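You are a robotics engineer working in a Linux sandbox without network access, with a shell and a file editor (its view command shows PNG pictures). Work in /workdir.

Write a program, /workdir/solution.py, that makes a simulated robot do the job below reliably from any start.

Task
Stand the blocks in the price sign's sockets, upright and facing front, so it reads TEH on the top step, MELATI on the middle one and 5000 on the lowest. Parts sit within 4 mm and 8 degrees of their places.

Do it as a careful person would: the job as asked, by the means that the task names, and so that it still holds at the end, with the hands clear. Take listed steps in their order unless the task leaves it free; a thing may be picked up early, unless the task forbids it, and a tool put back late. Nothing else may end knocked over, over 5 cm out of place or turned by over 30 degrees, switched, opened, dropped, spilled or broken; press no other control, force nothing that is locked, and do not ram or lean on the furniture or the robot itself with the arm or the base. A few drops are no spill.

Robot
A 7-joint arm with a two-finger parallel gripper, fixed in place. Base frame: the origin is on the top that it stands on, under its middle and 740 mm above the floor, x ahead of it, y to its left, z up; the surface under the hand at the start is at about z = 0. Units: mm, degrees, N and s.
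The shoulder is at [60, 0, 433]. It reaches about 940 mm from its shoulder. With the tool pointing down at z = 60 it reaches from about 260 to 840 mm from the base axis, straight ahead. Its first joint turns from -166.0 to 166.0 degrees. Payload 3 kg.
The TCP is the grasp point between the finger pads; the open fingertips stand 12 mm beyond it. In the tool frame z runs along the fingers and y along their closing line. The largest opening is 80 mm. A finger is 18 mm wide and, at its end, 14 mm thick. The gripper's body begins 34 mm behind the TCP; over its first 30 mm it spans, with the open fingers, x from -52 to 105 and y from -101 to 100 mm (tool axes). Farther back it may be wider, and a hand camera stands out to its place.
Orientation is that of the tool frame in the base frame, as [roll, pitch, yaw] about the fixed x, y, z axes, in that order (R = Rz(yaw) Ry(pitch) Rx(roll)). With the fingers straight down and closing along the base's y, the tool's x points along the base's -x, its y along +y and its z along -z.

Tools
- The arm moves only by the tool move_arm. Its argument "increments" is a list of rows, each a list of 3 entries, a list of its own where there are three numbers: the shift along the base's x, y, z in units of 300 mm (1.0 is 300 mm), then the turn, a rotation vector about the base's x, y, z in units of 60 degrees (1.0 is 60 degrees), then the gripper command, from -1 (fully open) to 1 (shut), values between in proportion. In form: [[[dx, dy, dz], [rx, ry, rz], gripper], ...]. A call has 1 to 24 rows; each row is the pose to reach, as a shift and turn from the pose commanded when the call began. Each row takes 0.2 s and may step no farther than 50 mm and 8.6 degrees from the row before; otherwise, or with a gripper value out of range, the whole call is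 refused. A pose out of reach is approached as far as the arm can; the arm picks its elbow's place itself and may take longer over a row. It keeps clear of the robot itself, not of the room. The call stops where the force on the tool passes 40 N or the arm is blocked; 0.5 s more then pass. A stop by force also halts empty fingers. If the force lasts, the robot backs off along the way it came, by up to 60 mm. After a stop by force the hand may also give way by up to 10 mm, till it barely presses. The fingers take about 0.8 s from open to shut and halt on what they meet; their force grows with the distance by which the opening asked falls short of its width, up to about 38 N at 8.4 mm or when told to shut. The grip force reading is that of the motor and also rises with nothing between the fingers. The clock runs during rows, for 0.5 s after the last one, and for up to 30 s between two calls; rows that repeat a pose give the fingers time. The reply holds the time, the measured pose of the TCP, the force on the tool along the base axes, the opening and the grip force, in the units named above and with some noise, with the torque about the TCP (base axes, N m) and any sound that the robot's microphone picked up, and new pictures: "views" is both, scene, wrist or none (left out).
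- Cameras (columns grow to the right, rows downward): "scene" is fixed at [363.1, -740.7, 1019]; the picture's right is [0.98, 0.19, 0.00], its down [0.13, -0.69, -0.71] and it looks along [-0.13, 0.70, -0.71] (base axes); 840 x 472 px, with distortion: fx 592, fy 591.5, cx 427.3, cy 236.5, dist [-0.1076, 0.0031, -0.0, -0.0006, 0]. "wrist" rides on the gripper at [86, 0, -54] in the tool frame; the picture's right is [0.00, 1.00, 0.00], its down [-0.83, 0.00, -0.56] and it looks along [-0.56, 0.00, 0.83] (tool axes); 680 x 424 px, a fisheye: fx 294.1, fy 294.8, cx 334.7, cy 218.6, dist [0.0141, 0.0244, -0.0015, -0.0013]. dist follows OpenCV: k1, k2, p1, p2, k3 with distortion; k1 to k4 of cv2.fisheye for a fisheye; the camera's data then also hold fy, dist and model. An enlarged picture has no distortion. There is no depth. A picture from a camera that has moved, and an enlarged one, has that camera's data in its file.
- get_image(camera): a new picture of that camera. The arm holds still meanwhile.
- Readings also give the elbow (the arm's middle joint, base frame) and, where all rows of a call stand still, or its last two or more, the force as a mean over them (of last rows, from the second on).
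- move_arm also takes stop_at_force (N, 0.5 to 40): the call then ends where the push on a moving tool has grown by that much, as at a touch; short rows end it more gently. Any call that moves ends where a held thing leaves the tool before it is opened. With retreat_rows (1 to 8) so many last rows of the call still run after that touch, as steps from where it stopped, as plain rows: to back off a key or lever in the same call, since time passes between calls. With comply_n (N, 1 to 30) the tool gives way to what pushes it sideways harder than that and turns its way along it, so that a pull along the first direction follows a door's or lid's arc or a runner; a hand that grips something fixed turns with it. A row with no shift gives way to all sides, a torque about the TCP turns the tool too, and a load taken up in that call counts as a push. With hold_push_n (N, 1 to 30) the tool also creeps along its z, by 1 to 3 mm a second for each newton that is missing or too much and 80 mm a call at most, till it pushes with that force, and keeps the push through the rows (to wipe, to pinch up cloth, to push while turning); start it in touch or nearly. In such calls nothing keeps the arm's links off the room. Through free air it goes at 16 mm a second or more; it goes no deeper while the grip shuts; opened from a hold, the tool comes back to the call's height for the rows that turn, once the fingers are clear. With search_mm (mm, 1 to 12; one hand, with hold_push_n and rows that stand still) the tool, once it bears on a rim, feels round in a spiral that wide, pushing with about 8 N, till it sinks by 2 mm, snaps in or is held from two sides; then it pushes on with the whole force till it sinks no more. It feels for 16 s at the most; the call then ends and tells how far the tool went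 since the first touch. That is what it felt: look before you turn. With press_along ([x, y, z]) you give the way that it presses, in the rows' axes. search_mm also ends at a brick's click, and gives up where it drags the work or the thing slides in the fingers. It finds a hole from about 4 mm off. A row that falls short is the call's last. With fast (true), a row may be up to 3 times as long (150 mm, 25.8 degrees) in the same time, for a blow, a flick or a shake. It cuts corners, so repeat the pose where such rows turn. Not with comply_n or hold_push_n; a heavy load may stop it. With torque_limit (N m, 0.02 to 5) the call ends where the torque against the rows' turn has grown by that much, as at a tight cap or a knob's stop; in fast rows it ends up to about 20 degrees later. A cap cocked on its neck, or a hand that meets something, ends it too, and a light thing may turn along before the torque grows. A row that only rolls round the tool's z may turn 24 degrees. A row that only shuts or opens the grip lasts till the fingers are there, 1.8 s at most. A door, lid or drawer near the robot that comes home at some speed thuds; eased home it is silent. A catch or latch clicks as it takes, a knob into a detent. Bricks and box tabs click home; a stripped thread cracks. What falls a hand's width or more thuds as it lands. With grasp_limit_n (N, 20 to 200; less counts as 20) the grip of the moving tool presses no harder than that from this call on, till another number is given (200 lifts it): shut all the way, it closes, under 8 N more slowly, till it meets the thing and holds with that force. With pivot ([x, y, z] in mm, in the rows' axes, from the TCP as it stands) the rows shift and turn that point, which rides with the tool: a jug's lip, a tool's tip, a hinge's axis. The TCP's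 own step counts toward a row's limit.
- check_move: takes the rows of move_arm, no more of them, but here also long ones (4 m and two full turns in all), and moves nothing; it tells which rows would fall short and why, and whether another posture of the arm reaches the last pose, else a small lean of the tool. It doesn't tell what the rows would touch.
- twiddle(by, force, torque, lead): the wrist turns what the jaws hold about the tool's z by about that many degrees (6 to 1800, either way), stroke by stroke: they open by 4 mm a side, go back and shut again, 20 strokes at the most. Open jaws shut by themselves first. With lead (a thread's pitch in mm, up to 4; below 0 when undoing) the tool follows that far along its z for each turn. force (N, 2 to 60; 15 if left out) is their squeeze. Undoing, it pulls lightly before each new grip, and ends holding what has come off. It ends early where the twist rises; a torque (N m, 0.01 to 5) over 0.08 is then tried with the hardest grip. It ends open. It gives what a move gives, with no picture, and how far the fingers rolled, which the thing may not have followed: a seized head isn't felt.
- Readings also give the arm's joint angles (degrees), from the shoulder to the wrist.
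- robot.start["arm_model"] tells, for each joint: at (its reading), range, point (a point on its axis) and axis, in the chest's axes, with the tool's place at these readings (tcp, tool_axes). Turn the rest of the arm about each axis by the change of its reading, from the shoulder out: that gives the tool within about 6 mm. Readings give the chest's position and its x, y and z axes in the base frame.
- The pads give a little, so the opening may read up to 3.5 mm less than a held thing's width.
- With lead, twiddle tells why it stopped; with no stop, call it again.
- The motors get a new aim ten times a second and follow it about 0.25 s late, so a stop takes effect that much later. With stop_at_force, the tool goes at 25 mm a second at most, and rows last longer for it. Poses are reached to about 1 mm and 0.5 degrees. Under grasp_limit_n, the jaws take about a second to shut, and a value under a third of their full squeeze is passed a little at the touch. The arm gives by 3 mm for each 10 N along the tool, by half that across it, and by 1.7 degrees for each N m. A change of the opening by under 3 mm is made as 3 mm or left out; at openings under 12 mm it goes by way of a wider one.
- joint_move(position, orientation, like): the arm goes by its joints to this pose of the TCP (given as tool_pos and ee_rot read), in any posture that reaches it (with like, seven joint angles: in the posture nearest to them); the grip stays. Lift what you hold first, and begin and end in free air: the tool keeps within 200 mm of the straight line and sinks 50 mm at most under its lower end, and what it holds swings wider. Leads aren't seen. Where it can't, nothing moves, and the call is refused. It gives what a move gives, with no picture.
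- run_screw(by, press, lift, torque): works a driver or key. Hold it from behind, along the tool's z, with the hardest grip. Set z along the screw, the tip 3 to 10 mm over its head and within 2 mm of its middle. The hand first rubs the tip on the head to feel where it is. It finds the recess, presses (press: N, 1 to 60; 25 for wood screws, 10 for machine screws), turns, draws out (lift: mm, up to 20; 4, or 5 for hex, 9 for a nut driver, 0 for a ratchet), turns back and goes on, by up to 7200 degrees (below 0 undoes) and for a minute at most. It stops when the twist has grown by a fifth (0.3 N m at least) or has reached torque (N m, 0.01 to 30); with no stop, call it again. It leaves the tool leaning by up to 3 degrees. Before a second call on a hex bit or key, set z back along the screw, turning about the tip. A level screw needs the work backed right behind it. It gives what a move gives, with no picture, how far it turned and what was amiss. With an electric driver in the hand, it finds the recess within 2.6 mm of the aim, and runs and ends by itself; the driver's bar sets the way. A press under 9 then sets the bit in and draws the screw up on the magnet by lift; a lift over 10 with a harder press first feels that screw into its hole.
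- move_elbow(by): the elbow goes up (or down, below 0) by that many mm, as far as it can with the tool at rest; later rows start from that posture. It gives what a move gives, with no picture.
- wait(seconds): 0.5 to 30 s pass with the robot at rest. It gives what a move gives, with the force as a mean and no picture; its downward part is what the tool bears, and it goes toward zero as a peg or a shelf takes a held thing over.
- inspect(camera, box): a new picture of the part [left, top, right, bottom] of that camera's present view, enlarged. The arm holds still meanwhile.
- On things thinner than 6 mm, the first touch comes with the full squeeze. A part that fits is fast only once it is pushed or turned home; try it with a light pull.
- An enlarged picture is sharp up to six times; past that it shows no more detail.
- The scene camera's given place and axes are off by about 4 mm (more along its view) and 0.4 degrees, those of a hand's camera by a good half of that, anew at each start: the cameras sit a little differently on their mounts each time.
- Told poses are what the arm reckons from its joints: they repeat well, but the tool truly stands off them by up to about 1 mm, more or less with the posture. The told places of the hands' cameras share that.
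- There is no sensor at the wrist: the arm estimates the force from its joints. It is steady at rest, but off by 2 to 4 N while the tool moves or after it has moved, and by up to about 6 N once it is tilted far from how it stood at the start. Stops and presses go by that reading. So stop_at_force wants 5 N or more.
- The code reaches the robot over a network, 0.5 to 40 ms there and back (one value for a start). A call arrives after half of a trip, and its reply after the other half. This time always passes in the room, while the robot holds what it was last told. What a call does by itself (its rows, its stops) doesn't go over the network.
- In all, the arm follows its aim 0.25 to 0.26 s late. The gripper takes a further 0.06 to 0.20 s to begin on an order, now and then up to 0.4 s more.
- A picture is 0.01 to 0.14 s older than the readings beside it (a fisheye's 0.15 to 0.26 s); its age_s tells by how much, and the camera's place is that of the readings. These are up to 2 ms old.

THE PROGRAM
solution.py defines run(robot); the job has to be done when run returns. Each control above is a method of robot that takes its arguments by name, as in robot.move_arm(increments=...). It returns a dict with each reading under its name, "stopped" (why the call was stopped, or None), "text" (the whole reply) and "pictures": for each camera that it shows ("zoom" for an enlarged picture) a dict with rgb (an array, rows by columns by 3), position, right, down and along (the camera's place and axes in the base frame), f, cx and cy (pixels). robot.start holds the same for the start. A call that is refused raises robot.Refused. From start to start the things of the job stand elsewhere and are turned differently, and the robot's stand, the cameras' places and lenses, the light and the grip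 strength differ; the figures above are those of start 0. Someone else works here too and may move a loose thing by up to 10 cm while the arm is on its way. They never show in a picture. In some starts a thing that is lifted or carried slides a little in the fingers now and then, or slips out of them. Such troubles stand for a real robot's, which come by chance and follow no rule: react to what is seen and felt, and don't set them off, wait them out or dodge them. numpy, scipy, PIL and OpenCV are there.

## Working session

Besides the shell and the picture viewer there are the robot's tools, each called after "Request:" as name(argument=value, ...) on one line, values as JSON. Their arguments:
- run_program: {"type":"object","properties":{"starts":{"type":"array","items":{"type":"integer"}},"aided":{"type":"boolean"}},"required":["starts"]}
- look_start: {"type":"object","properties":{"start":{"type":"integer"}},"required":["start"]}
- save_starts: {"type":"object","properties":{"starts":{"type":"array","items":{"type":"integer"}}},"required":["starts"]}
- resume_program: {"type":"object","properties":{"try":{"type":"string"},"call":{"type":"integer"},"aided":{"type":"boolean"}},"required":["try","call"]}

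Start 0 reads:
t: 0.0
tool_pos: [307.5, 452.6, 302.7]
ee_rot: [-180.0, 0.0, -179.9]
wrist_force: [0.0, 0.0, 0.0]
wrist_torque: [0.0, 0.0, 0.0]
grip_width: 80.0
grasp_force: 0.0
joint angles: [59.3, 5.0, 2.0, 133.1, -0.3, 41.9, 61.5]
elbow: [114.1, 96.0, 741.1]
chest position: [0.2, -0.1, 433.0]
chest axes: [[1.0, 0.0004, 0.0], [-0.0004, 1.0, 0.0], [0.0, 0.0, 1.0]]
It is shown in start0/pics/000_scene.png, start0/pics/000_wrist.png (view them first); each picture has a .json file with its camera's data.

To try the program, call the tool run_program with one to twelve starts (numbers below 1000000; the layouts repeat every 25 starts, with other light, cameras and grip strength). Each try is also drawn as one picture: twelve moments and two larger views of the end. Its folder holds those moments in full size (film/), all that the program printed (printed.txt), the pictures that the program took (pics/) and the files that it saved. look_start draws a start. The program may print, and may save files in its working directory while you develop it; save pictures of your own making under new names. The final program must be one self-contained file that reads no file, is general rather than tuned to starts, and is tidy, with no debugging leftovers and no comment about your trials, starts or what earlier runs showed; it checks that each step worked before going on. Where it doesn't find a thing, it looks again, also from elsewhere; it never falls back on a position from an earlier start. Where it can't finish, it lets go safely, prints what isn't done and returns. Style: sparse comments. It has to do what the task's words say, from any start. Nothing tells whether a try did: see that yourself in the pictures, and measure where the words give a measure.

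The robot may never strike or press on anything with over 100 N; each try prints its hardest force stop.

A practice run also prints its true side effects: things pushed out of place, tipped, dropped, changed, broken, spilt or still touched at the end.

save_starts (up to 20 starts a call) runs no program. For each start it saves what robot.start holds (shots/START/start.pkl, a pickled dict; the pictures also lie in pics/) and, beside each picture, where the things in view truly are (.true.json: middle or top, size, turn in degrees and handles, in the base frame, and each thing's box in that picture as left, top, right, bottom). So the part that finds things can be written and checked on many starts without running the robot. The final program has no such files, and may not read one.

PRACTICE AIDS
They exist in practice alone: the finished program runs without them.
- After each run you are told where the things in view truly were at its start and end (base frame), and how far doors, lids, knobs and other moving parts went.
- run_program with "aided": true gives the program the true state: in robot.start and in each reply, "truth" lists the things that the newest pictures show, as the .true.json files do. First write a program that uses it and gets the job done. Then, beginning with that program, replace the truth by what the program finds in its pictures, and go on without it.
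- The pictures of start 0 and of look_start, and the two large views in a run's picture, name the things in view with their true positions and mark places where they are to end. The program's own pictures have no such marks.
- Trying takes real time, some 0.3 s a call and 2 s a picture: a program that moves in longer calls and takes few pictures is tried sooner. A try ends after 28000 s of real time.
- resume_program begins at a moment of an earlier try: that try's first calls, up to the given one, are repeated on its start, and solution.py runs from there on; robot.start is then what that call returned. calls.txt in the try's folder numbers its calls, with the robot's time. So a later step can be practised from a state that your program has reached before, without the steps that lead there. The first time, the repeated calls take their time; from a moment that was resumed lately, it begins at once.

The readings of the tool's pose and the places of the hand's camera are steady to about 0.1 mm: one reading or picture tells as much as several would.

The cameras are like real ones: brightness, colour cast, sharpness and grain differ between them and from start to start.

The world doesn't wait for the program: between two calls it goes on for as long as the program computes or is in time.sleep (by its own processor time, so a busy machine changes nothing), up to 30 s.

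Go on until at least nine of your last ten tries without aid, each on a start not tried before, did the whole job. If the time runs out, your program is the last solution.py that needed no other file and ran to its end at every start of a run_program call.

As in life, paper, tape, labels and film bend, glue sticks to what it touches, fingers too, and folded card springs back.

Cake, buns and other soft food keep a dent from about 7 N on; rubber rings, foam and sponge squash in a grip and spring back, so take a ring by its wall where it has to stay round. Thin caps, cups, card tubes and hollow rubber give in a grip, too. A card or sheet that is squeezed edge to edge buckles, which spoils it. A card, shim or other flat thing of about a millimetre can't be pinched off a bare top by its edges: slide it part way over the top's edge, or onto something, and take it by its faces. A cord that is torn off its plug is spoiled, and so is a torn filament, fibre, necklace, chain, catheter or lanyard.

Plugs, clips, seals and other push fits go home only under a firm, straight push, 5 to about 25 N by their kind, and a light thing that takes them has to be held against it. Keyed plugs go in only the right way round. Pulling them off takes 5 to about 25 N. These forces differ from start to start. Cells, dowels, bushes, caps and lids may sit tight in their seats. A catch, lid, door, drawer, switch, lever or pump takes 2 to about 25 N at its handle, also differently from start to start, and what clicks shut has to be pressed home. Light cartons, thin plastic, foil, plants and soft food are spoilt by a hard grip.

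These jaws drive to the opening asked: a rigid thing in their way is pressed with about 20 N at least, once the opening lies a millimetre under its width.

```bash
cd /workdir; ls -laR . | head -50; cat start0/pics/*.json; nproc; free -g; python3 -c "import cv2, scipy, numpy; print(cv2.__version__, scipy.__version__, numpy.__version__)"; pip list 2>/dev/null
```

```text
.:
total 16
drwxr-xr-x  4 agent agent 4096 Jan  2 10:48 .
drwxr-xr-x 22 root  root  4096 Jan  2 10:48 ..
drwxr-xr-x  2 agent agent 4096 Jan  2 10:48 pics
drwxr-xr-x  3 agent agent 4096 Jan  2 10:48 start0

./pics:
total 8
drwxr-xr-x 2 agent agent 4096 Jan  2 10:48 .
drwxr-xr-x 4 agent agent 4096 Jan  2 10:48 ..

./start0:
total 12
drwxr-xr-x 3 agent agent 4096 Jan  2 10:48 .
drwxr-xr-x 4 agent agent 4096 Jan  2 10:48 ..
drwxr-xr-x 2 agent agent 4096 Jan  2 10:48 pics

./start0/pics:
total 928
drwxr-xr-x 2 agent agent   4096 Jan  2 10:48 .
drwxr-xr-x 3 agent agent   4096 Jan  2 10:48 ..
-rw-r--r-- 1 agent agent    272 Jan  1  1970 000_scene.json
-rw-r--r-- 1 agent agent 523572 Jan  1  1970 000_scene.png
-rw-r--r-- 1 agent agent    266 Jan  1  1970 000_wrist.json
-rw-r--r-- 1 agent agent 409042 Jan  1  1970 000_wrist.png
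{"position": [363.1, -740.7, 1019.0], "right": [0.9824, 0.1868, 0.0], "down": [0.1319, -0.6938, -0.708], "along": [-0.1322, 0.6955, -0.7062], "f": 592.0, "cx": 427.3, "cy": 236.5, "fy": 591.5, "dist": [-0.1076, 0.0031, -0.0, -0.0006, 0], "model": "radial", "age_s": 0.038}{"position": [221.4, 452.6, 357.2], "right": [-0.0, 1.0, 0.0003], "down": [0.8266, -0.0001, 0.5629], "along": [0.5629, 0.0002, -0.8266], "f": 294.1, "cx": 334.7, "cy": 218.6, "fy": 294.8, "dist": [0.0141, 0.0244, -0.0015, -0.0013], "model": "fisheye", "age_s": 0.16}2
               total        used        free      shared  buff/cache   available
Mem:               3           0           3           0           0           3
Swap:              0           0           0
4.12.0 1.16.1 2.3.5
```

View /workdir/start0/pics/000_scene.png

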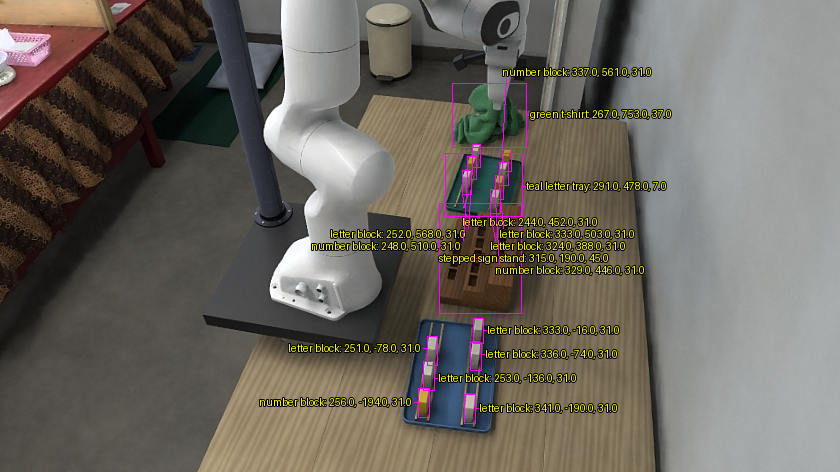

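View /workdir/start0/pics/000_wrist.png

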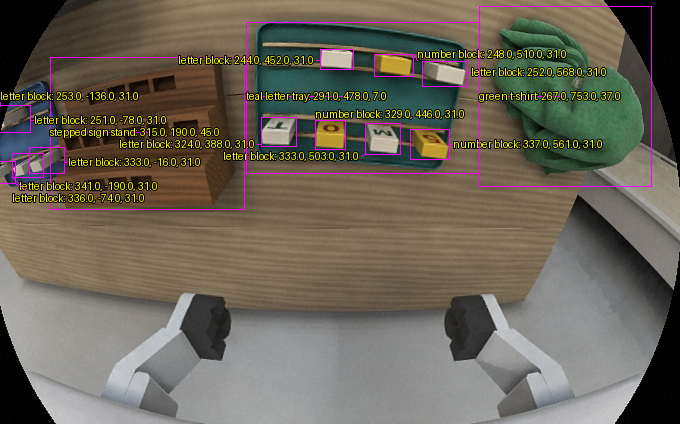

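Request:
save_starts(starts=[0,1,2,3,4,5,6,7,8,9,10,11,12,13,14,15,16,17,18,19])

```text
shots/0: start.pkl, pics/000_scene.true.json, pics/000_wrist.true.json
shots/1: start.pkl, pics/000_scene.true.json, pics/000_wrist.true.json
shots/2: start.pkl, pics/000_scene.true.json, pics/000_wrist.true.json
shots/3: start.pkl, pics/000_scene.true.json, pics/000_wrist.true.json
shots/4: start.pkl, pics/000_scene.true.json, pics/000_wrist.true.json
shots/5: start.pkl, pics/000_scene.true.json, pics/000_wrist.true.json
shots/6: start.pkl, pics/000_scene.true.json, pics/000_wrist.true.json
shots/7: start.pkl, pics/000_scene.true.json, pics/000_wrist.true.json
shots/8: start.pkl, pics/000_scene.true.json, pics/000_wrist.true.json
shots/9: start.pkl, pics/000_scene.true.json, pics/000_wrist.true.json
shots/10: start.pkl, pics/000_scene.true.json, pics/000_wrist.true.json
shots/11: start.pkl, pics/000_scene.true.json, pics/000_wrist.true.json
shots/12: start.pkl, pics/000_scene.true.json, pics/000_wrist.true.json
shots/13: start.pkl, pics/000_scene.true.json, pics/000_wrist.true.json
shots/14: start.pkl, pics/000_scene.true.json, pics/000_wrist.true.json
shots/15: start.pkl, pics/000_scene.true.json, pics/000_wrist.true.json
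shots/16: start.pkl, pics/000_scene.true.json, pics/000_wrist.true.json
shots/17: start.pkl, pics/000_scene.true.json, pics/000_wrist.true.json
shots/18: start.pkl, pics/000_scene.true.json, pics/000_wrist.true.json
shots/19: start.pkl, pics/000_scene.true.json, pics/000_wrist.true.json
```

Request:
look_start(start=1)

```text
t: 0.0
tool_pos: [489.6, 116.8, 279.6]
ee_rot: [180.0, 0.0, -180.0]
wrist_force: [0.0, 0.0, 0.0]
wrist_torque: [0.0, 0.0, 0.0]
grip_width: 80.0
grasp_force: 0.0
joint angles: [14.2, -2.6, 1.0, 147.3, 0.1, 35.3, 15.1]
elbow: [125.9, 17.9, 752.2]
chest position: [-0.1, 0.1, 433.0]
chest axes: [[1.0, 0.0, 0.0], [0.0, 1.0, 0.0], [0.0, 0.0, 1.0]]
pictures: runs/002_start1/pics/000_scene.png, runs/002_start1/pics/000_wrist.png
```

```bash
cd /workdir; ls shots/0 shots/0/pics; cat shots/0/pics/000_scene.true.json; echo; python3 -c "
import pickle
s=pickle.load(open('shots/0/start.pkl','rb'))
for k,v in s.items():
    if k=='pictures':
        for c,p in v.items(): print(c,{a:(b if a!='rgb' else b.shape) for a,b in p.items()})
    else: print(k,v)
"
```

```text
shots/0:
pics
start.pkl

shots/0/pics:
000_scene.json
000_scene.png
000_scene.true.json
000_wrist.json
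000_wrist.png
000_wrist.true.json
{"time_s": 0.0, "things": [{"name": "stepped sign stand", "centre": [315.0, 190.0, 45.0], "size": [250.0, 150.0, 90.0], "yaw": -90.0, "tilt": 0, "foot_top_z": [0.0, 90.0], "box": [439, 203, 521, 313]}, {"name": "letter block", "centre": [251.0, -78.0, 31.0], "size": [30.0, 16.0, 54.0], "yaw": -87.0, "tilt": 0, "foot_top_z": [4.0, 58.0], "box": [427, 336, 437, 365]}, {"name": "letter block", "centre": [244.0, 452.0, 31.0], "size": [30.0, 16.0, 54.0], "yaw": -94.0, "tilt": 0, "foot_top_z": [4.0, 58.0], "box": [462, 170, 471, 194]}, {"name": "letter block", "centre": [333.0, -16.0, 31.0], "size": [30.0, 16.0, 54.0], "yaw": -87.0, "tilt": 0, "foot_top_z": [4.0, 58.0], "box": [473, 318, 483, 343]}, {"name": "letter block", "centre": [333.0, 503.0, 31.0], "size": [30.0, 16.0, 54.0], "yaw": -94.0, "tilt": 0, "foot_top_z": [4.0, 58.0], "box": [499, 162, 508, 185]}, {"name": "letter block", "centre": [341.0, -190.0, 31.0], "size": [30.0, 16.0, 54.0], "yaw": -87.0, "tilt": 0, "foot_top_z": [4.0, 58.0], "box": [464, 394, 475, 423]}, {"name": "letter block", "centre": [252.0, 568.0, 31.0], "size": [30.0, 16.0, 54.0], "yaw": -94.0, "tilt": 0, "foot_top_z": [4.0, 58.0], "box": [472, 144, 480, 167]}, {"name": "letter block", "centre": [253.0, -136.0, 31.0], "size": [30.0, 16.0, 54.0], "yaw": -87.0, "tilt": 0, "foot_top_z": [4.0, 58.0], "box": [423, 361, 434, 390]}, {"name": "letter block", "centre": [324.0, 388.0, 31.0], "size": [30.0, 16.0, 54.0], "yaw": -94.0, "tilt": 0, "foot_top_z": [4.0, 58.0], "box": [490, 189, 500, 213]}, {"name": "letter block", "centre": [336.0, -74.0, 31.0], "size": [30.0, 16.0, 54.0], "yaw": -87.0, "tilt": 0, "foot_top_z": [4.0, 58.0], "box": [470, 342, 481, 370]}, {"name": "number block", "centre": [337.0, 561.0, 31.0], "size":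 [30.0, 16.0, 54.0], "yaw": -94.0, "tilt": 0, "foot_top_z": [4.0, 58.0], "box": [502, 149, 511, 171]}, {"name": "number block", "centre": [248.0, 510.0, 31.0], "size": [30.0, 16.0, 54.0], "yaw": -94.0, "tilt": 0, "foot_top_z": [4.0, 58.0], "box": [467, 156, 476, 179]}, {"name": "number block", "centre": [256.0, -194.0, 31.0], "size": [30.0, 16.0, 54.0], "yaw": -87.0, "tilt": 0, "foot_top_z": [4.0, 58.0], "box": [418, 388, 429, 417]}, {"name": "number block", "centre": [329.0, 446.0, 31.0], "size": [30.0, 16.0, 54.0], "yaw": -94.0, "tilt": 0, "foot_top_z": [4.0, 58.0], "box": [495, 175, 503, 199]}, {"name": "teal letter tray", "centre": [291.0, 478.0, 7.0], "size": [240.0, 165.0, 13.0], "yaw": -94.0, "tilt": 0, "foot_top_z": [0.0, 13.0], "box": [445, 153, 522, 216]}, {"name": "green t-shirt", "centre": [267.0, 753.0, 37.0], "corners": [[171.0, 727.0, 7.0], [196.0, 645.0, 8.0], [379.0, 772.0, 10.0], [336.0, 855.0, 6.0]], "top_z": 136.0, "own_corners": [[257.0, 669.0, 2.0], [239.0, 759.0, 2.0], [368.0, 769.0, 1.0], [192.0, 695.0, 1.0]], "lies_open": 0.17, "neck": [336.0, 840.0, 7.0], "box": [452, 83, 526, 147]}]}
stopped None
text t: 0.0
tool_pos: [307.5, 452.6, 302.7]
ee_rot: [-180.0, 0.0, -179.9]
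wrist_force: [0.0, 0.0, 0.0]
wrist_torque: [0.0, 0.0, 0.0]
grip_width: 80.0
grasp_force: 0.0
joint angles: [59.3, 5.0, 2.0, 133.1, -0.3, 41.9, 61.5]
elbow: [114.1, 96.0, 741.1]
chest position: [0.2, -0.1, 433.0]
chest axes: [[1.0, 0.0004, 0.0], [-0.0004, 1.0, 0.0], [0.0, 0.0, 1.0]]
t 0.0
tool_pos [307.5, 452.6, 302.7]
ee_rot [-180.0, 0.0, -179.9]
wrist_force [0.0, 0.0, 0.0]
wrist_torque [0.0, 0.0, 0.0]
grip_width 80.0
grasp_force 0.0
joint angles [59.3, 5.0, 2.0, 133.1, -0.3, 41.9, 61.5]
elbow [114.1, 96.0, 741.1]
chest position [0.2, -0.1, 433.0]
chest axes [[1.0, 0.0004, 0.0], [-0.0004, 1.0, 0.0], [0.0, 0.0, 1.0]]
scene {'position': array([ 363.1, -740.7, 1019. ]), 'right': array([0.9824, 0.1868, 0.    ]), 'down': array([ 0.1319, -0.6938, -0.708 ]), 'along': array([-0.1322,  0.6955, -0.7062]), 'f': 592.0, 'cx': 427.3, 'cy': 236.5, 'fy': 591.5, 'dist': array([-0.1076,  0.0031, -0.    , -0.0006,  0.    ]), 'model': 'radial', 'age_s': 0.038, 'rgb': (472, 840, 3)}
wrist {'position': array([221.4, 452.6, 357.2]), 'right': array([-0.e+00,  1.e+00,  3.e-04]), 'down': array([ 8.266e-01, -1.000e-04,  5.629e-01]), 'along': array([ 5.629e-01,  2.000e-04, -8.266e-01]), 'f': 294.1, 'cx': 334.7, 'cy': 218.6, 'fy': 294.8, 'dist': array([ 0.0141,  0.0244, -0.0015, -0.0013]), 'model': 'fisheye', 'age_s': 0.16, 'rgb': (424, 680, 3)}
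arm_model {'at': [59.32, 5.05, 1.99, 133.06, -0.27, 41.89, 61.47], 'range': [[-164.0, 164.0], [-99.0, 99.0], [-164.0, 164.0], [6.0, 174.0], [-164.0, 164.0], [-33.0, 179.0], [-209.0, 119.0]], 'point': [[60.0, 0.0, 0.0], [60.0, 0.0, 0.0], [74.2, 23.9, 314.8], [113.6, 96.0, 307.6], [265.6, 375.1, 76.8], [265.6, 375.1, 76.8], [307.6, 452.5, -30.2]], 'axis': [[0.0, 0.0, 1.0], [-0.8601, 0.5102, 0.0], [0.0449, 0.0757, 0.9961], [-0.8772, 0.4802, 0.0031], [0.3186, 0.5868, -0.7444], [-0.8788, 0.4771, 0.0], [0.0001, 0.0001, -1.0]], 'slides': [False, False, False, False, False, False, False], 'tcp': [307.6, 452.5, -130.2], 'tool_axes': [[-1.0, -0.0005, -0.0001], [-0.0005, 1.0, 0.0001], [0.0001, 0.0001, -1.0]]}
```

View /workdir/runs/002_start1/pics/000_scene.png

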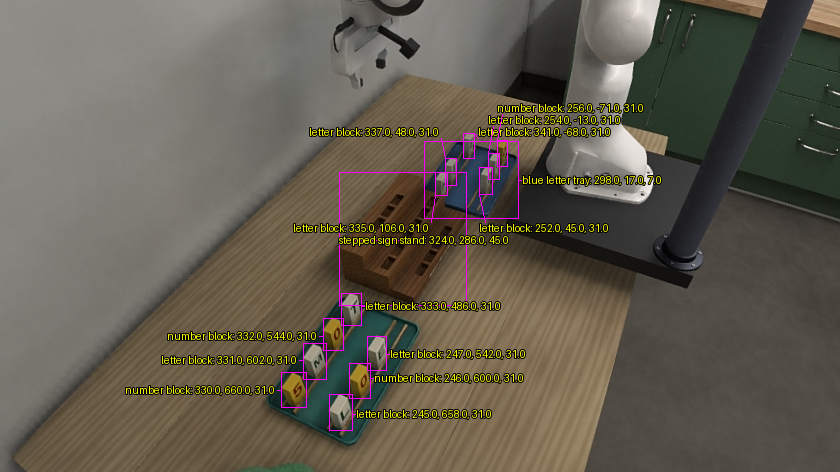

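View /workdir/runs/002_start1/pics/000_wrist.png

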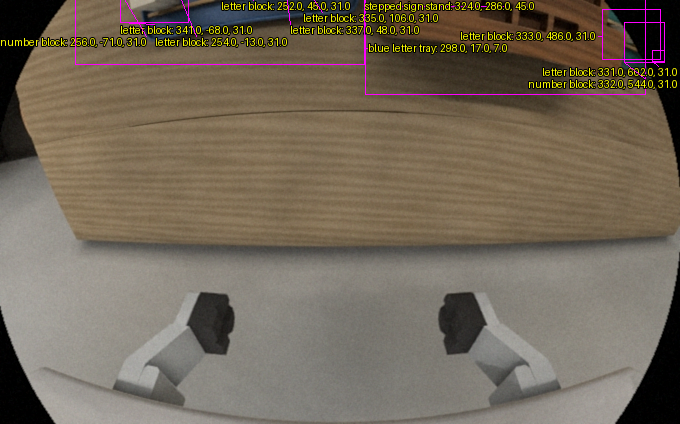

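Request:
save_starts(starts=[20,21,22,23,24,25,26,50])

```text
shots/20: start.pkl, pics/000_scene.true.json, pics/000_wrist.true.json
shots/21: start.pkl, pics/000_scene.true.json, pics/000_wrist.true.json
shots/22: start.pkl, pics/000_scene.true.json, pics/000_wrist.true.json
shots/23: start.pkl, pics/000_scene.true.json, pics/000_wrist.true.json
shots/24: start.pkl, pics/000_scene.true.json, pics/000_wrist.true.json
shots/25: start.pkl, pics/000_scene.true.json, pics/000_wrist.true.json
shots/26: start.pkl, pics/000_scene.true.json, pics/000_wrist.true.json
shots/50: start.pkl, pics/000_scene.true.json, pics/000_wrist.true.json
```

```bash
cd /workdir; mkdir -p dev; cat > dev/sheet.py <<'E'
import pickle, numpy as np, cv2, json, sys
ims=[];ws=[]
for s in list(range(27))+[50]:
    d=pickle.load(open(f'shots/{s}/start.pkl','rb'))
    pics=d.get('pictures',d)
    a=pics['scene']['rgb'][...,::-1].copy(); cv2.putText(a,str(s),(10,40),0,1.3,(0,255,255),2); ims.append(cv2.resize(a,(630,354),interpolation=cv2.INTER_AREA))
    a=pics['wrist']['rgb'][...,::-1].copy(); cv2.putText(a,str(s),(10,40),0,1.3,(0,255,255),2); ws.append(cv2.resize(a,(510,318),interpolation=cv2.INTER_AREA))
    th={}
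    for c in ('scene','wrist'):
        for t in json.load(open(f'shots/{s}/pics/000_{c}.true.json'))['things']:
            th[(t['name'],tuple(t['centre']))]=t
    print(s,d['tool_pos'],d['ee_rot'],pics['scene']['position'],pics['scene']['rgb'].shape,pics['wrist']['rgb'].shape,pics['wrist']['f'], pics['wrist']['model'])
    nb=0
    for k,t in th.items():
        if 'block' in t['name']: nb+=1
        else: print('    ',t['name'],t['centre'],t.get('size'),t.get('yaw'))
    print('     blocks',nb, set(tuple(t['size']) for t in th.values() if 'block' in t['name']), set((t['yaw'],t['tilt'],t['centre'][2]) for t in th.values() if 'block' in t['name']))
for k in range(0,27,9):
    cv2.imwrite(f'dev/sc{k}.png',np.vstack([np.hstack(ims[k+3*i:k+3*i+3]) for i in range(3)]))
for k in range(0,24,12):
    cv2.imwrite(f'dev/wr{k}.png',np.vstack([np.hstack(ws[k+4*i:k+4*i+4]) for i in range(3)]))
E
python3 dev/sheet.py; python3 -c "
import pickle
s=pickle.load(open('shots/0/start.pkl','rb')); print(s.keys())"
```

```text
0 [307.5, 452.6, 302.7] [-180.0, 0.0, -179.9] [ 363.1 -740.7 1019. ] (472, 840, 3) (424, 680, 3) 294.1 fisheye
     stepped sign stand [315.0, 190.0, 45.0] [250.0, 150.0, 90.0] -90.0
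     teal letter tray [291.0, 478.0, 7.0] [240.0, 165.0, 13.0] -94.0
     green t-shirt [267.0, 753.0, 37.0] None None
     blocks 13 {(30.0, 16.0, 54.0)} {(-94.0, 0, 31.0), (-87.0, 0, 31.0)}
1 [489.6, 116.8, 279.6] [180.0, 0.0, -180.0] [-18.8 903.9 741.8] (472, 840, 3) (424, 680, 3) 294.1 fisheye
     stepped sign stand [324.0, 286.0, 45.0] [250.0, 150.0, 90.0] -89.0
     blue letter tray [298.0, 17.0, 7.0] [240.0, 165.0, 13.0] -88.0
     blocks 13 {(30.0, 16.0, 54.0)} {(-89.0, 0, 31.0), (-88.0, 0, 31.0)}
2 [489.7, 2.6, 282.4] [-180.0, 0.0, 179.9] [1195.3  833.7  810.1] (472, 840, 3) (424, 680, 3) 294.1 fisheye
     stepped sign stand [487.0, 58.0, 45.0] [250.0, 150.0, 90.0] -135.0
     blue letter tray [286.0, -142.0, 7.0] [240.0, 165.0, 13.0] -134.0
     teal letter tray [673.0, 256.0, 7.0] [240.0, 165.0, 13.0] -142.0
     blocks 13 {(30.0, 16.0, 54.0)} {(-134.0, 0, 31.0), (-142.0, 0, 31.0)}
3 [444.5, 93.5, 349.3] [-180.0, -0.1, 180.0] [-220.5  823.9  701.4] (472, 840, 3) (424, 680, 3) 294.1 fisheye
     stepped sign stand [279.0, 281.0, 45.0] [250.0, 150.0, 90.0] -86.0
     blue letter tray [311.0, 5.0, 7.0] [240.0, 165.0, 13.0] -86.0
     blocks 13 {(30.0, 16.0, 54.0)} {(-86.0, 0, 31.0), (-96.0, 0, 31.0)}
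4 [415.1, -250.9, 345.5] [-180.0, -0.1, 179.8] [658.  800.5 654.3] (472, 840, 3) (424, 680, 3) 294.1 fisheye
     stepped sign stand [470.0, 63.0, 45.0] [250.0, 150.0, 90.0] -136.0
     blue letter tray [286.0, -144.0, 7.0] [240.0, 165.0, 13.0] -131.0
     blocks 13 {(30.0, 16.0, 54.0)} {(-131.0, 0, 31.0), (-130.0, 0, 31.0)}
5 [477.8, 83.9, 307.6] [-180.0, 0.0, -180.0] [157.8 716.1 792.9] (472, 840, 3) (424, 680, 3) 294.1 fisheye
     stepped sign stand [497.0, 60.0, 45.0] [250.0, 150.0, 90.0] -129.0
     blue letter tray [289.0, -130.0, 7.0] [240.0, 165.0, 13.0] -128.0
     teal letter tray [697.0, 290.0, 7.0] [240.0, 165.0, 13.0] -147.0
     blocks 13 {(30.0, 16.0, 54.0)} {(-128.0, 0, 31.0), (-147.0, 0, 31.0)}
6 [468.2, 127.6, 368.4] [-180.0, 0.0, 180.0] [200.8 775.3 887.3] (472, 840, 3) (424, 680, 3) 294.1 fisheye
     stepped sign stand [309.0, 200.0, 45.0] [250.0, 150.0, 90.0] -85.0
     blocks 13 {(30.0, 16.0, 54.0)} {(-86.0, 0, 31.0), (-87.0, 0, 31.0)}
7 [500.9, 217.7, 319.7] [-180.0, 0.0, -180.0] [-360.3  640.1  769.6] (472, 840, 3) (424, 680, 3) 294.1 fisheye
     stepped sign stand [284.0, 384.0, 45.0] [250.0, 150.0, 90.0] -84.0
     blue letter tray [295.0, 106.0, 7.0] [240.0, 165.0, 13.0] -84.0
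     blocks 13 {(30.0, 16.0, 54.0)} {(-98.0, 0, 31.0), (-84.0, 0, 31.0)}
8 [484.2, -32.7, 348.4] [180.0, 0.0, -179.9] [306.5 911.1 841.5] (472, 840, 3) (424, 680, 3) 294.1 fisheye
     stepped sign stand [322.0, 288.0, 45.0] [250.0, 150.0, 90.0] -97.0
     blue letter tray [302.0, -8.0, 7.0] [240.0, 165.0, 13.0] -87.0
     blocks 13 {(30.0, 16.0, 54.0)} {(-87.0, 0, 31.0), (-70.0, 0, 31.0)}
9 [484.6, 18.0, 365.8] [180.0, 0.1, 179.9] [ 26.3 424.4 864.4] (472, 840, 3) (424, 680, 3) 294.1 fisheye
     stepped sign stand [571.0, 116.0, 45.0] [250.0, 150.0, 90.0] 126.0
     blue letter tray [345.0, -7.0, 7.0] [240.0, 165.0, 13.0] -122.0
     blocks 13 {(30.0, 16.0, 54.0)} {(-122.0, 0, 31.0), (-154.0, 0, 31.0)}
10 [477.2, 31.9, 355.4] [-180.0, 0.0, 180.0] [135.  511.8 950.8] (472, 840, 3) (424, 680, 3) 294.1 fisheye
     stepped sign stand [497.0, 59.0, 45.0] [250.0, 150.0, 90.0] -133.0
     blue letter tray [279.0, -147.0, 7.0] [240.0, 165.0, 13.0] -129.0
     blocks 13 {(30.0, 16.0, 54.0)} {(-129.0, 0, 31.0), (-149.0, 0, 31.0)}
11 [447.2, 334.9, 320.3] [-179.9, -0.1, 180.0] [712.3 641.4 931.2] (472, 840, 3) (424, 680, 3) 294.1 fisheye
     stepped sign stand [533.0, 94.0, 45.0] [250.0, 150.0, 90.0] -131.0
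     teal letter tray [741.0, 320.0, 7.0] [240.0, 165.0, 13.0] -151.0
     blocks 13 {(30.0, 16.0, 54.0)} {(-151.0, 0, 31.0), (-139.0, 0, 31.0)}
12 [555.6, -66.2, 275.8] [-180.0, 0.0, 180.0] [900.1 689.  750.4] (472, 840, 3) (424, 680, 3) 294.1 fisheye
     stepped sign stand [544.0, 73.0, 45.0] [250.0, 150.0, 90.0] -150.0
     blue letter tray [325.0, -92.0, 7.0] [240.0, 165.0, 13.0] -135.0
     blocks 13 {(30.0, 16.0, 54.0)} {(-135.0, 0, 31.0), (-133.0, 0, 31.0)}
13 [181.4, 450.3, 283.2] [-180.0, 0.0, -179.9] [ 186.2 -759.2  898.3] (472, 840, 3) (424, 680, 3) 294.1 fisheye
     stepped sign stand [305.0, 282.0, 45.0] [250.0, 150.0, 90.0] -88.0
     teal letter tray [298.0, 584.0, 7.0] [240.0, 165.0, 13.0] -90.0
     blocks 13 {(30.0, 16.0, 54.0)} {(-90.0, 0, 31.0), (-84.0, 0, 31.0)}
14 [504.7, 1.8, 273.3] [-180.0, 0.0, 180.0] [425.1 756.  886.2] (472, 840, 3) (424, 680, 3) 294.1 fisheye
     stepped sign stand [302.0, 187.0, 45.0] [250.0, 150.0, 90.0] -95.0
     blue letter tray [300.0, -101.0, 7.0] [240.0, 165.0, 13.0] -87.0
     blocks 13 {(30.0, 16.0, 54.0)} {(-101.0, 0, 31.0), (-87.0, 0, 31.0)}
15 [72.2, 535.1, 329.0] [179.9, 0.0, -180.0] [ 392.1 -301.7  866.8] (472, 840, 3) (424, 680, 3) 294.1 fisheye
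     stepped sign stand [257.0, 289.0, 45.0] [250.0, 150.0, 90.0] -92.0
     teal letter tray [295.0, 599.0, 7.0] [240.0, 165.0, 13.0] -99.0
     blocks 13 {(30.0, 16.0, 54.0)} {(-99.0, 0, 31.0), (-90.0, 0, 31.0)}
16 [482.7, -49.2, 323.2] [-180.0, 0.0, 180.0] [164.  727.6 779.6] (472, 840, 3) (424, 680, 3) 294.1 fisheye
     stepped sign stand [499.0, 53.0, 45.0] [250.0, 150.0, 90.0] -135.0
     blue letter tray [292.0, -147.0, 7.0] [240.0, 165.0, 13.0] -131.0
     blocks 13 {(30.0, 16.0, 54.0)} {(-148.0, 0, 31.0), (-131.0, 0, 31.0)}
17 [476.6, 289.2, 340.3] [180.0, 0.0, -179.9] [-136.   775.7  840.7] (472, 840, 3) (424, 680, 3) 294.1 fisheye
     stepped sign stand [302.0, 294.0, 45.0] [250.0, 150.0, 90.0] -83.0
     blocks 13 {(30.0, 16.0, 54.0)} {(-90.0, 0, 31.0)}
18 [113.1, 487.8, 322.1] [180.0, 0.0, -180.0] [ 495.1 -219.9  839.2] (472, 840, 3) (424, 680, 3) 294.1 fisheye
     stepped sign stand [255.0, 381.0, 45.0] [250.0, 150.0, 90.0] -86.0
     teal letter tray [293.0, 672.0, 7.0] [240.0, 165.0, 13.0] -97.0
     blocks 13 {(30.0, 16.0, 54.0)} {(-97.0, 0, 31.0), (-88.0, 0, 31.0)}
19 [295.7, 385.0, 317.7] [-180.0, 0.0, -179.9] [-335.3  645.   856.1] (472, 840, 3) (424, 680, 3) 294.1 fisheye
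     stepped sign stand [280.0, 393.0, 45.0] [250.0, 150.0, 90.0] -98.0
     blue letter tray [299.0, 117.0, 7.0] [240.0, 165.0, 13.0] -88.0
     teal letter tray [312.0, 705.0, 7.0] [240.0, 165.0, 13.0] -95.0
     blocks 13 {(30.0, 16.0, 54.0)} {(-88.0, 0, 31.0), (-95.0, 0, 31.0)}
20 [463.6, 225.9, 350.6] [180.0, 0.0, 180.0] [232.8 643.8 855.5] (472, 840, 3) (424, 680, 3) 294.1 fisheye
     stepped sign stand [391.0, 30.0, 45.0] [250.0, 150.0, 90.0] -137.0
     teal letter tray [638.0, 207.0, 7.0] [240.0, 165.0, 13.0] -143.0
     blocks 13 {(30.0, 16.0, 54.0)} {(-143.0, 0, 31.0), (-131.0, 0, 31.0)}
21 [466.9, -132.1, 324.8] [-180.0, 0.0, -180.0] [-330.1 -438.3  753.4] (472, 840, 3) (424, 680, 3) 294.1 fisheye
     stepped sign stand [396.0, -299.0, 45.0] [250.0, 150.0, 90.0] -175.0
     teal letter tray [707.0, -308.0, 7.0] [240.0, 165.0, 13.0] 177.0
     blocks 13 {(30.0, 16.0, 54.0)} {(177.0, 0, 31.0), (-161.0, 0, 31.0)}
22 [414.2, 369.9, 370.3] [-180.0, 0.0, -180.0] [799.  492.8 951.9] (472, 840, 3) (424, 680, 3) 294.1 fisheye
     stepped sign stand [492.0, 73.0, 45.0] [250.0, 150.0, 90.0] -133.0
     blocks 13 {(30.0, 16.0, 54.0)} {(-120.0, 0, 31.0), (-118.0, 0, 31.0)}
23 [503.2, -151.9, 266.8] [180.0, 0.0, -179.9] [  60.4 -747.6  835.2] (472, 840, 3) (424, 680, 3) 294.1 fisheye
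     stepped sign stand [306.0, -98.0, 45.0] [250.0, 150.0, 90.0] -91.0
     blue letter tray [294.0, -397.0, 7.0] [240.0, 165.0, 13.0] -83.0
     blocks 13 {(30.0, 16.0, 54.0)} {(-83.0, 0, 31.0), (-87.0, 0, 31.0)}
24 [482.6, -48.6, 331.6] [180.0, 0.0, -180.0] [993.5 -81.4 888. ] (472, 840, 3) (424, 680, 3) 294.1 fisheye
     stepped sign stand [446.0, -319.0, 45.0] [250.0, 150.0, 90.0] 179.0
     blocks 13 {(30.0, 16.0, 54.0)} {(173.0, 0, 31.0), (-178.0, 0, 31.0)}
25 [480.6, 287.2, 310.1] [-180.0, 0.0, 180.0] [ 80.9 709.7 893.7] (472, 840, 3) (424, 680, 3) 294.1 fisheye
     stepped sign stand [315.0, 190.0, 45.0] [250.0, 150.0, 90.0] -90.0
     teal letter tray [291.0, 478.0, 7.0] [240.0, 165.0, 13.0] -94.0
     blocks 13 {(30.0, 16.0, 54.0)} {(-94.0, 0, 31.0), (-87.0, 0, 31.0)}
26 [516.1, 145.9, 302.6] [-180.0, 0.0, -180.0] [305.8 784.2 924.1] (472, 840, 3) (424, 680, 3) 294.1 fisheye
     stepped sign stand [324.0, 286.0, 45.0] [250.0, 150.0, 90.0] -89.0
     blue letter tray [298.0, 17.0, 7.0] [240.0, 165.0, 13.0] -88.0
     blocks 13 {(30.0, 16.0, 54.0)} {(-89.0, 0, 31.0), (-88.0, 0, 31.0)}
50 [461.9, -148.7, 294.0] [-179.8, -0.3, -179.9] [-32.8 618.1 923.6] (472, 840, 3) (424, 680, 3) 294.1 fisheye
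     stepped sign stand [315.0, 190.0, 45.0] [250.0, 150.0, 90.0] -90.0
     blue letter tray [297.0, -105.0, 7.0] [240.0, 165.0, 13.0] -87.0
     blocks 13 {(30.0, 16.0, 54.0)} {(-94.0, 0, 31.0), (-87.0, 0, 31.0)}
dict_keys(['stopped', 'text', 't', 'tool_pos', 'ee_rot', 'wrist_force', 'wrist_torque', 'grip_width', 'grasp_force', 'joint angles', 'elbow', 'chest position', 'chest axes', 'pictures', 'arm_model'])
```

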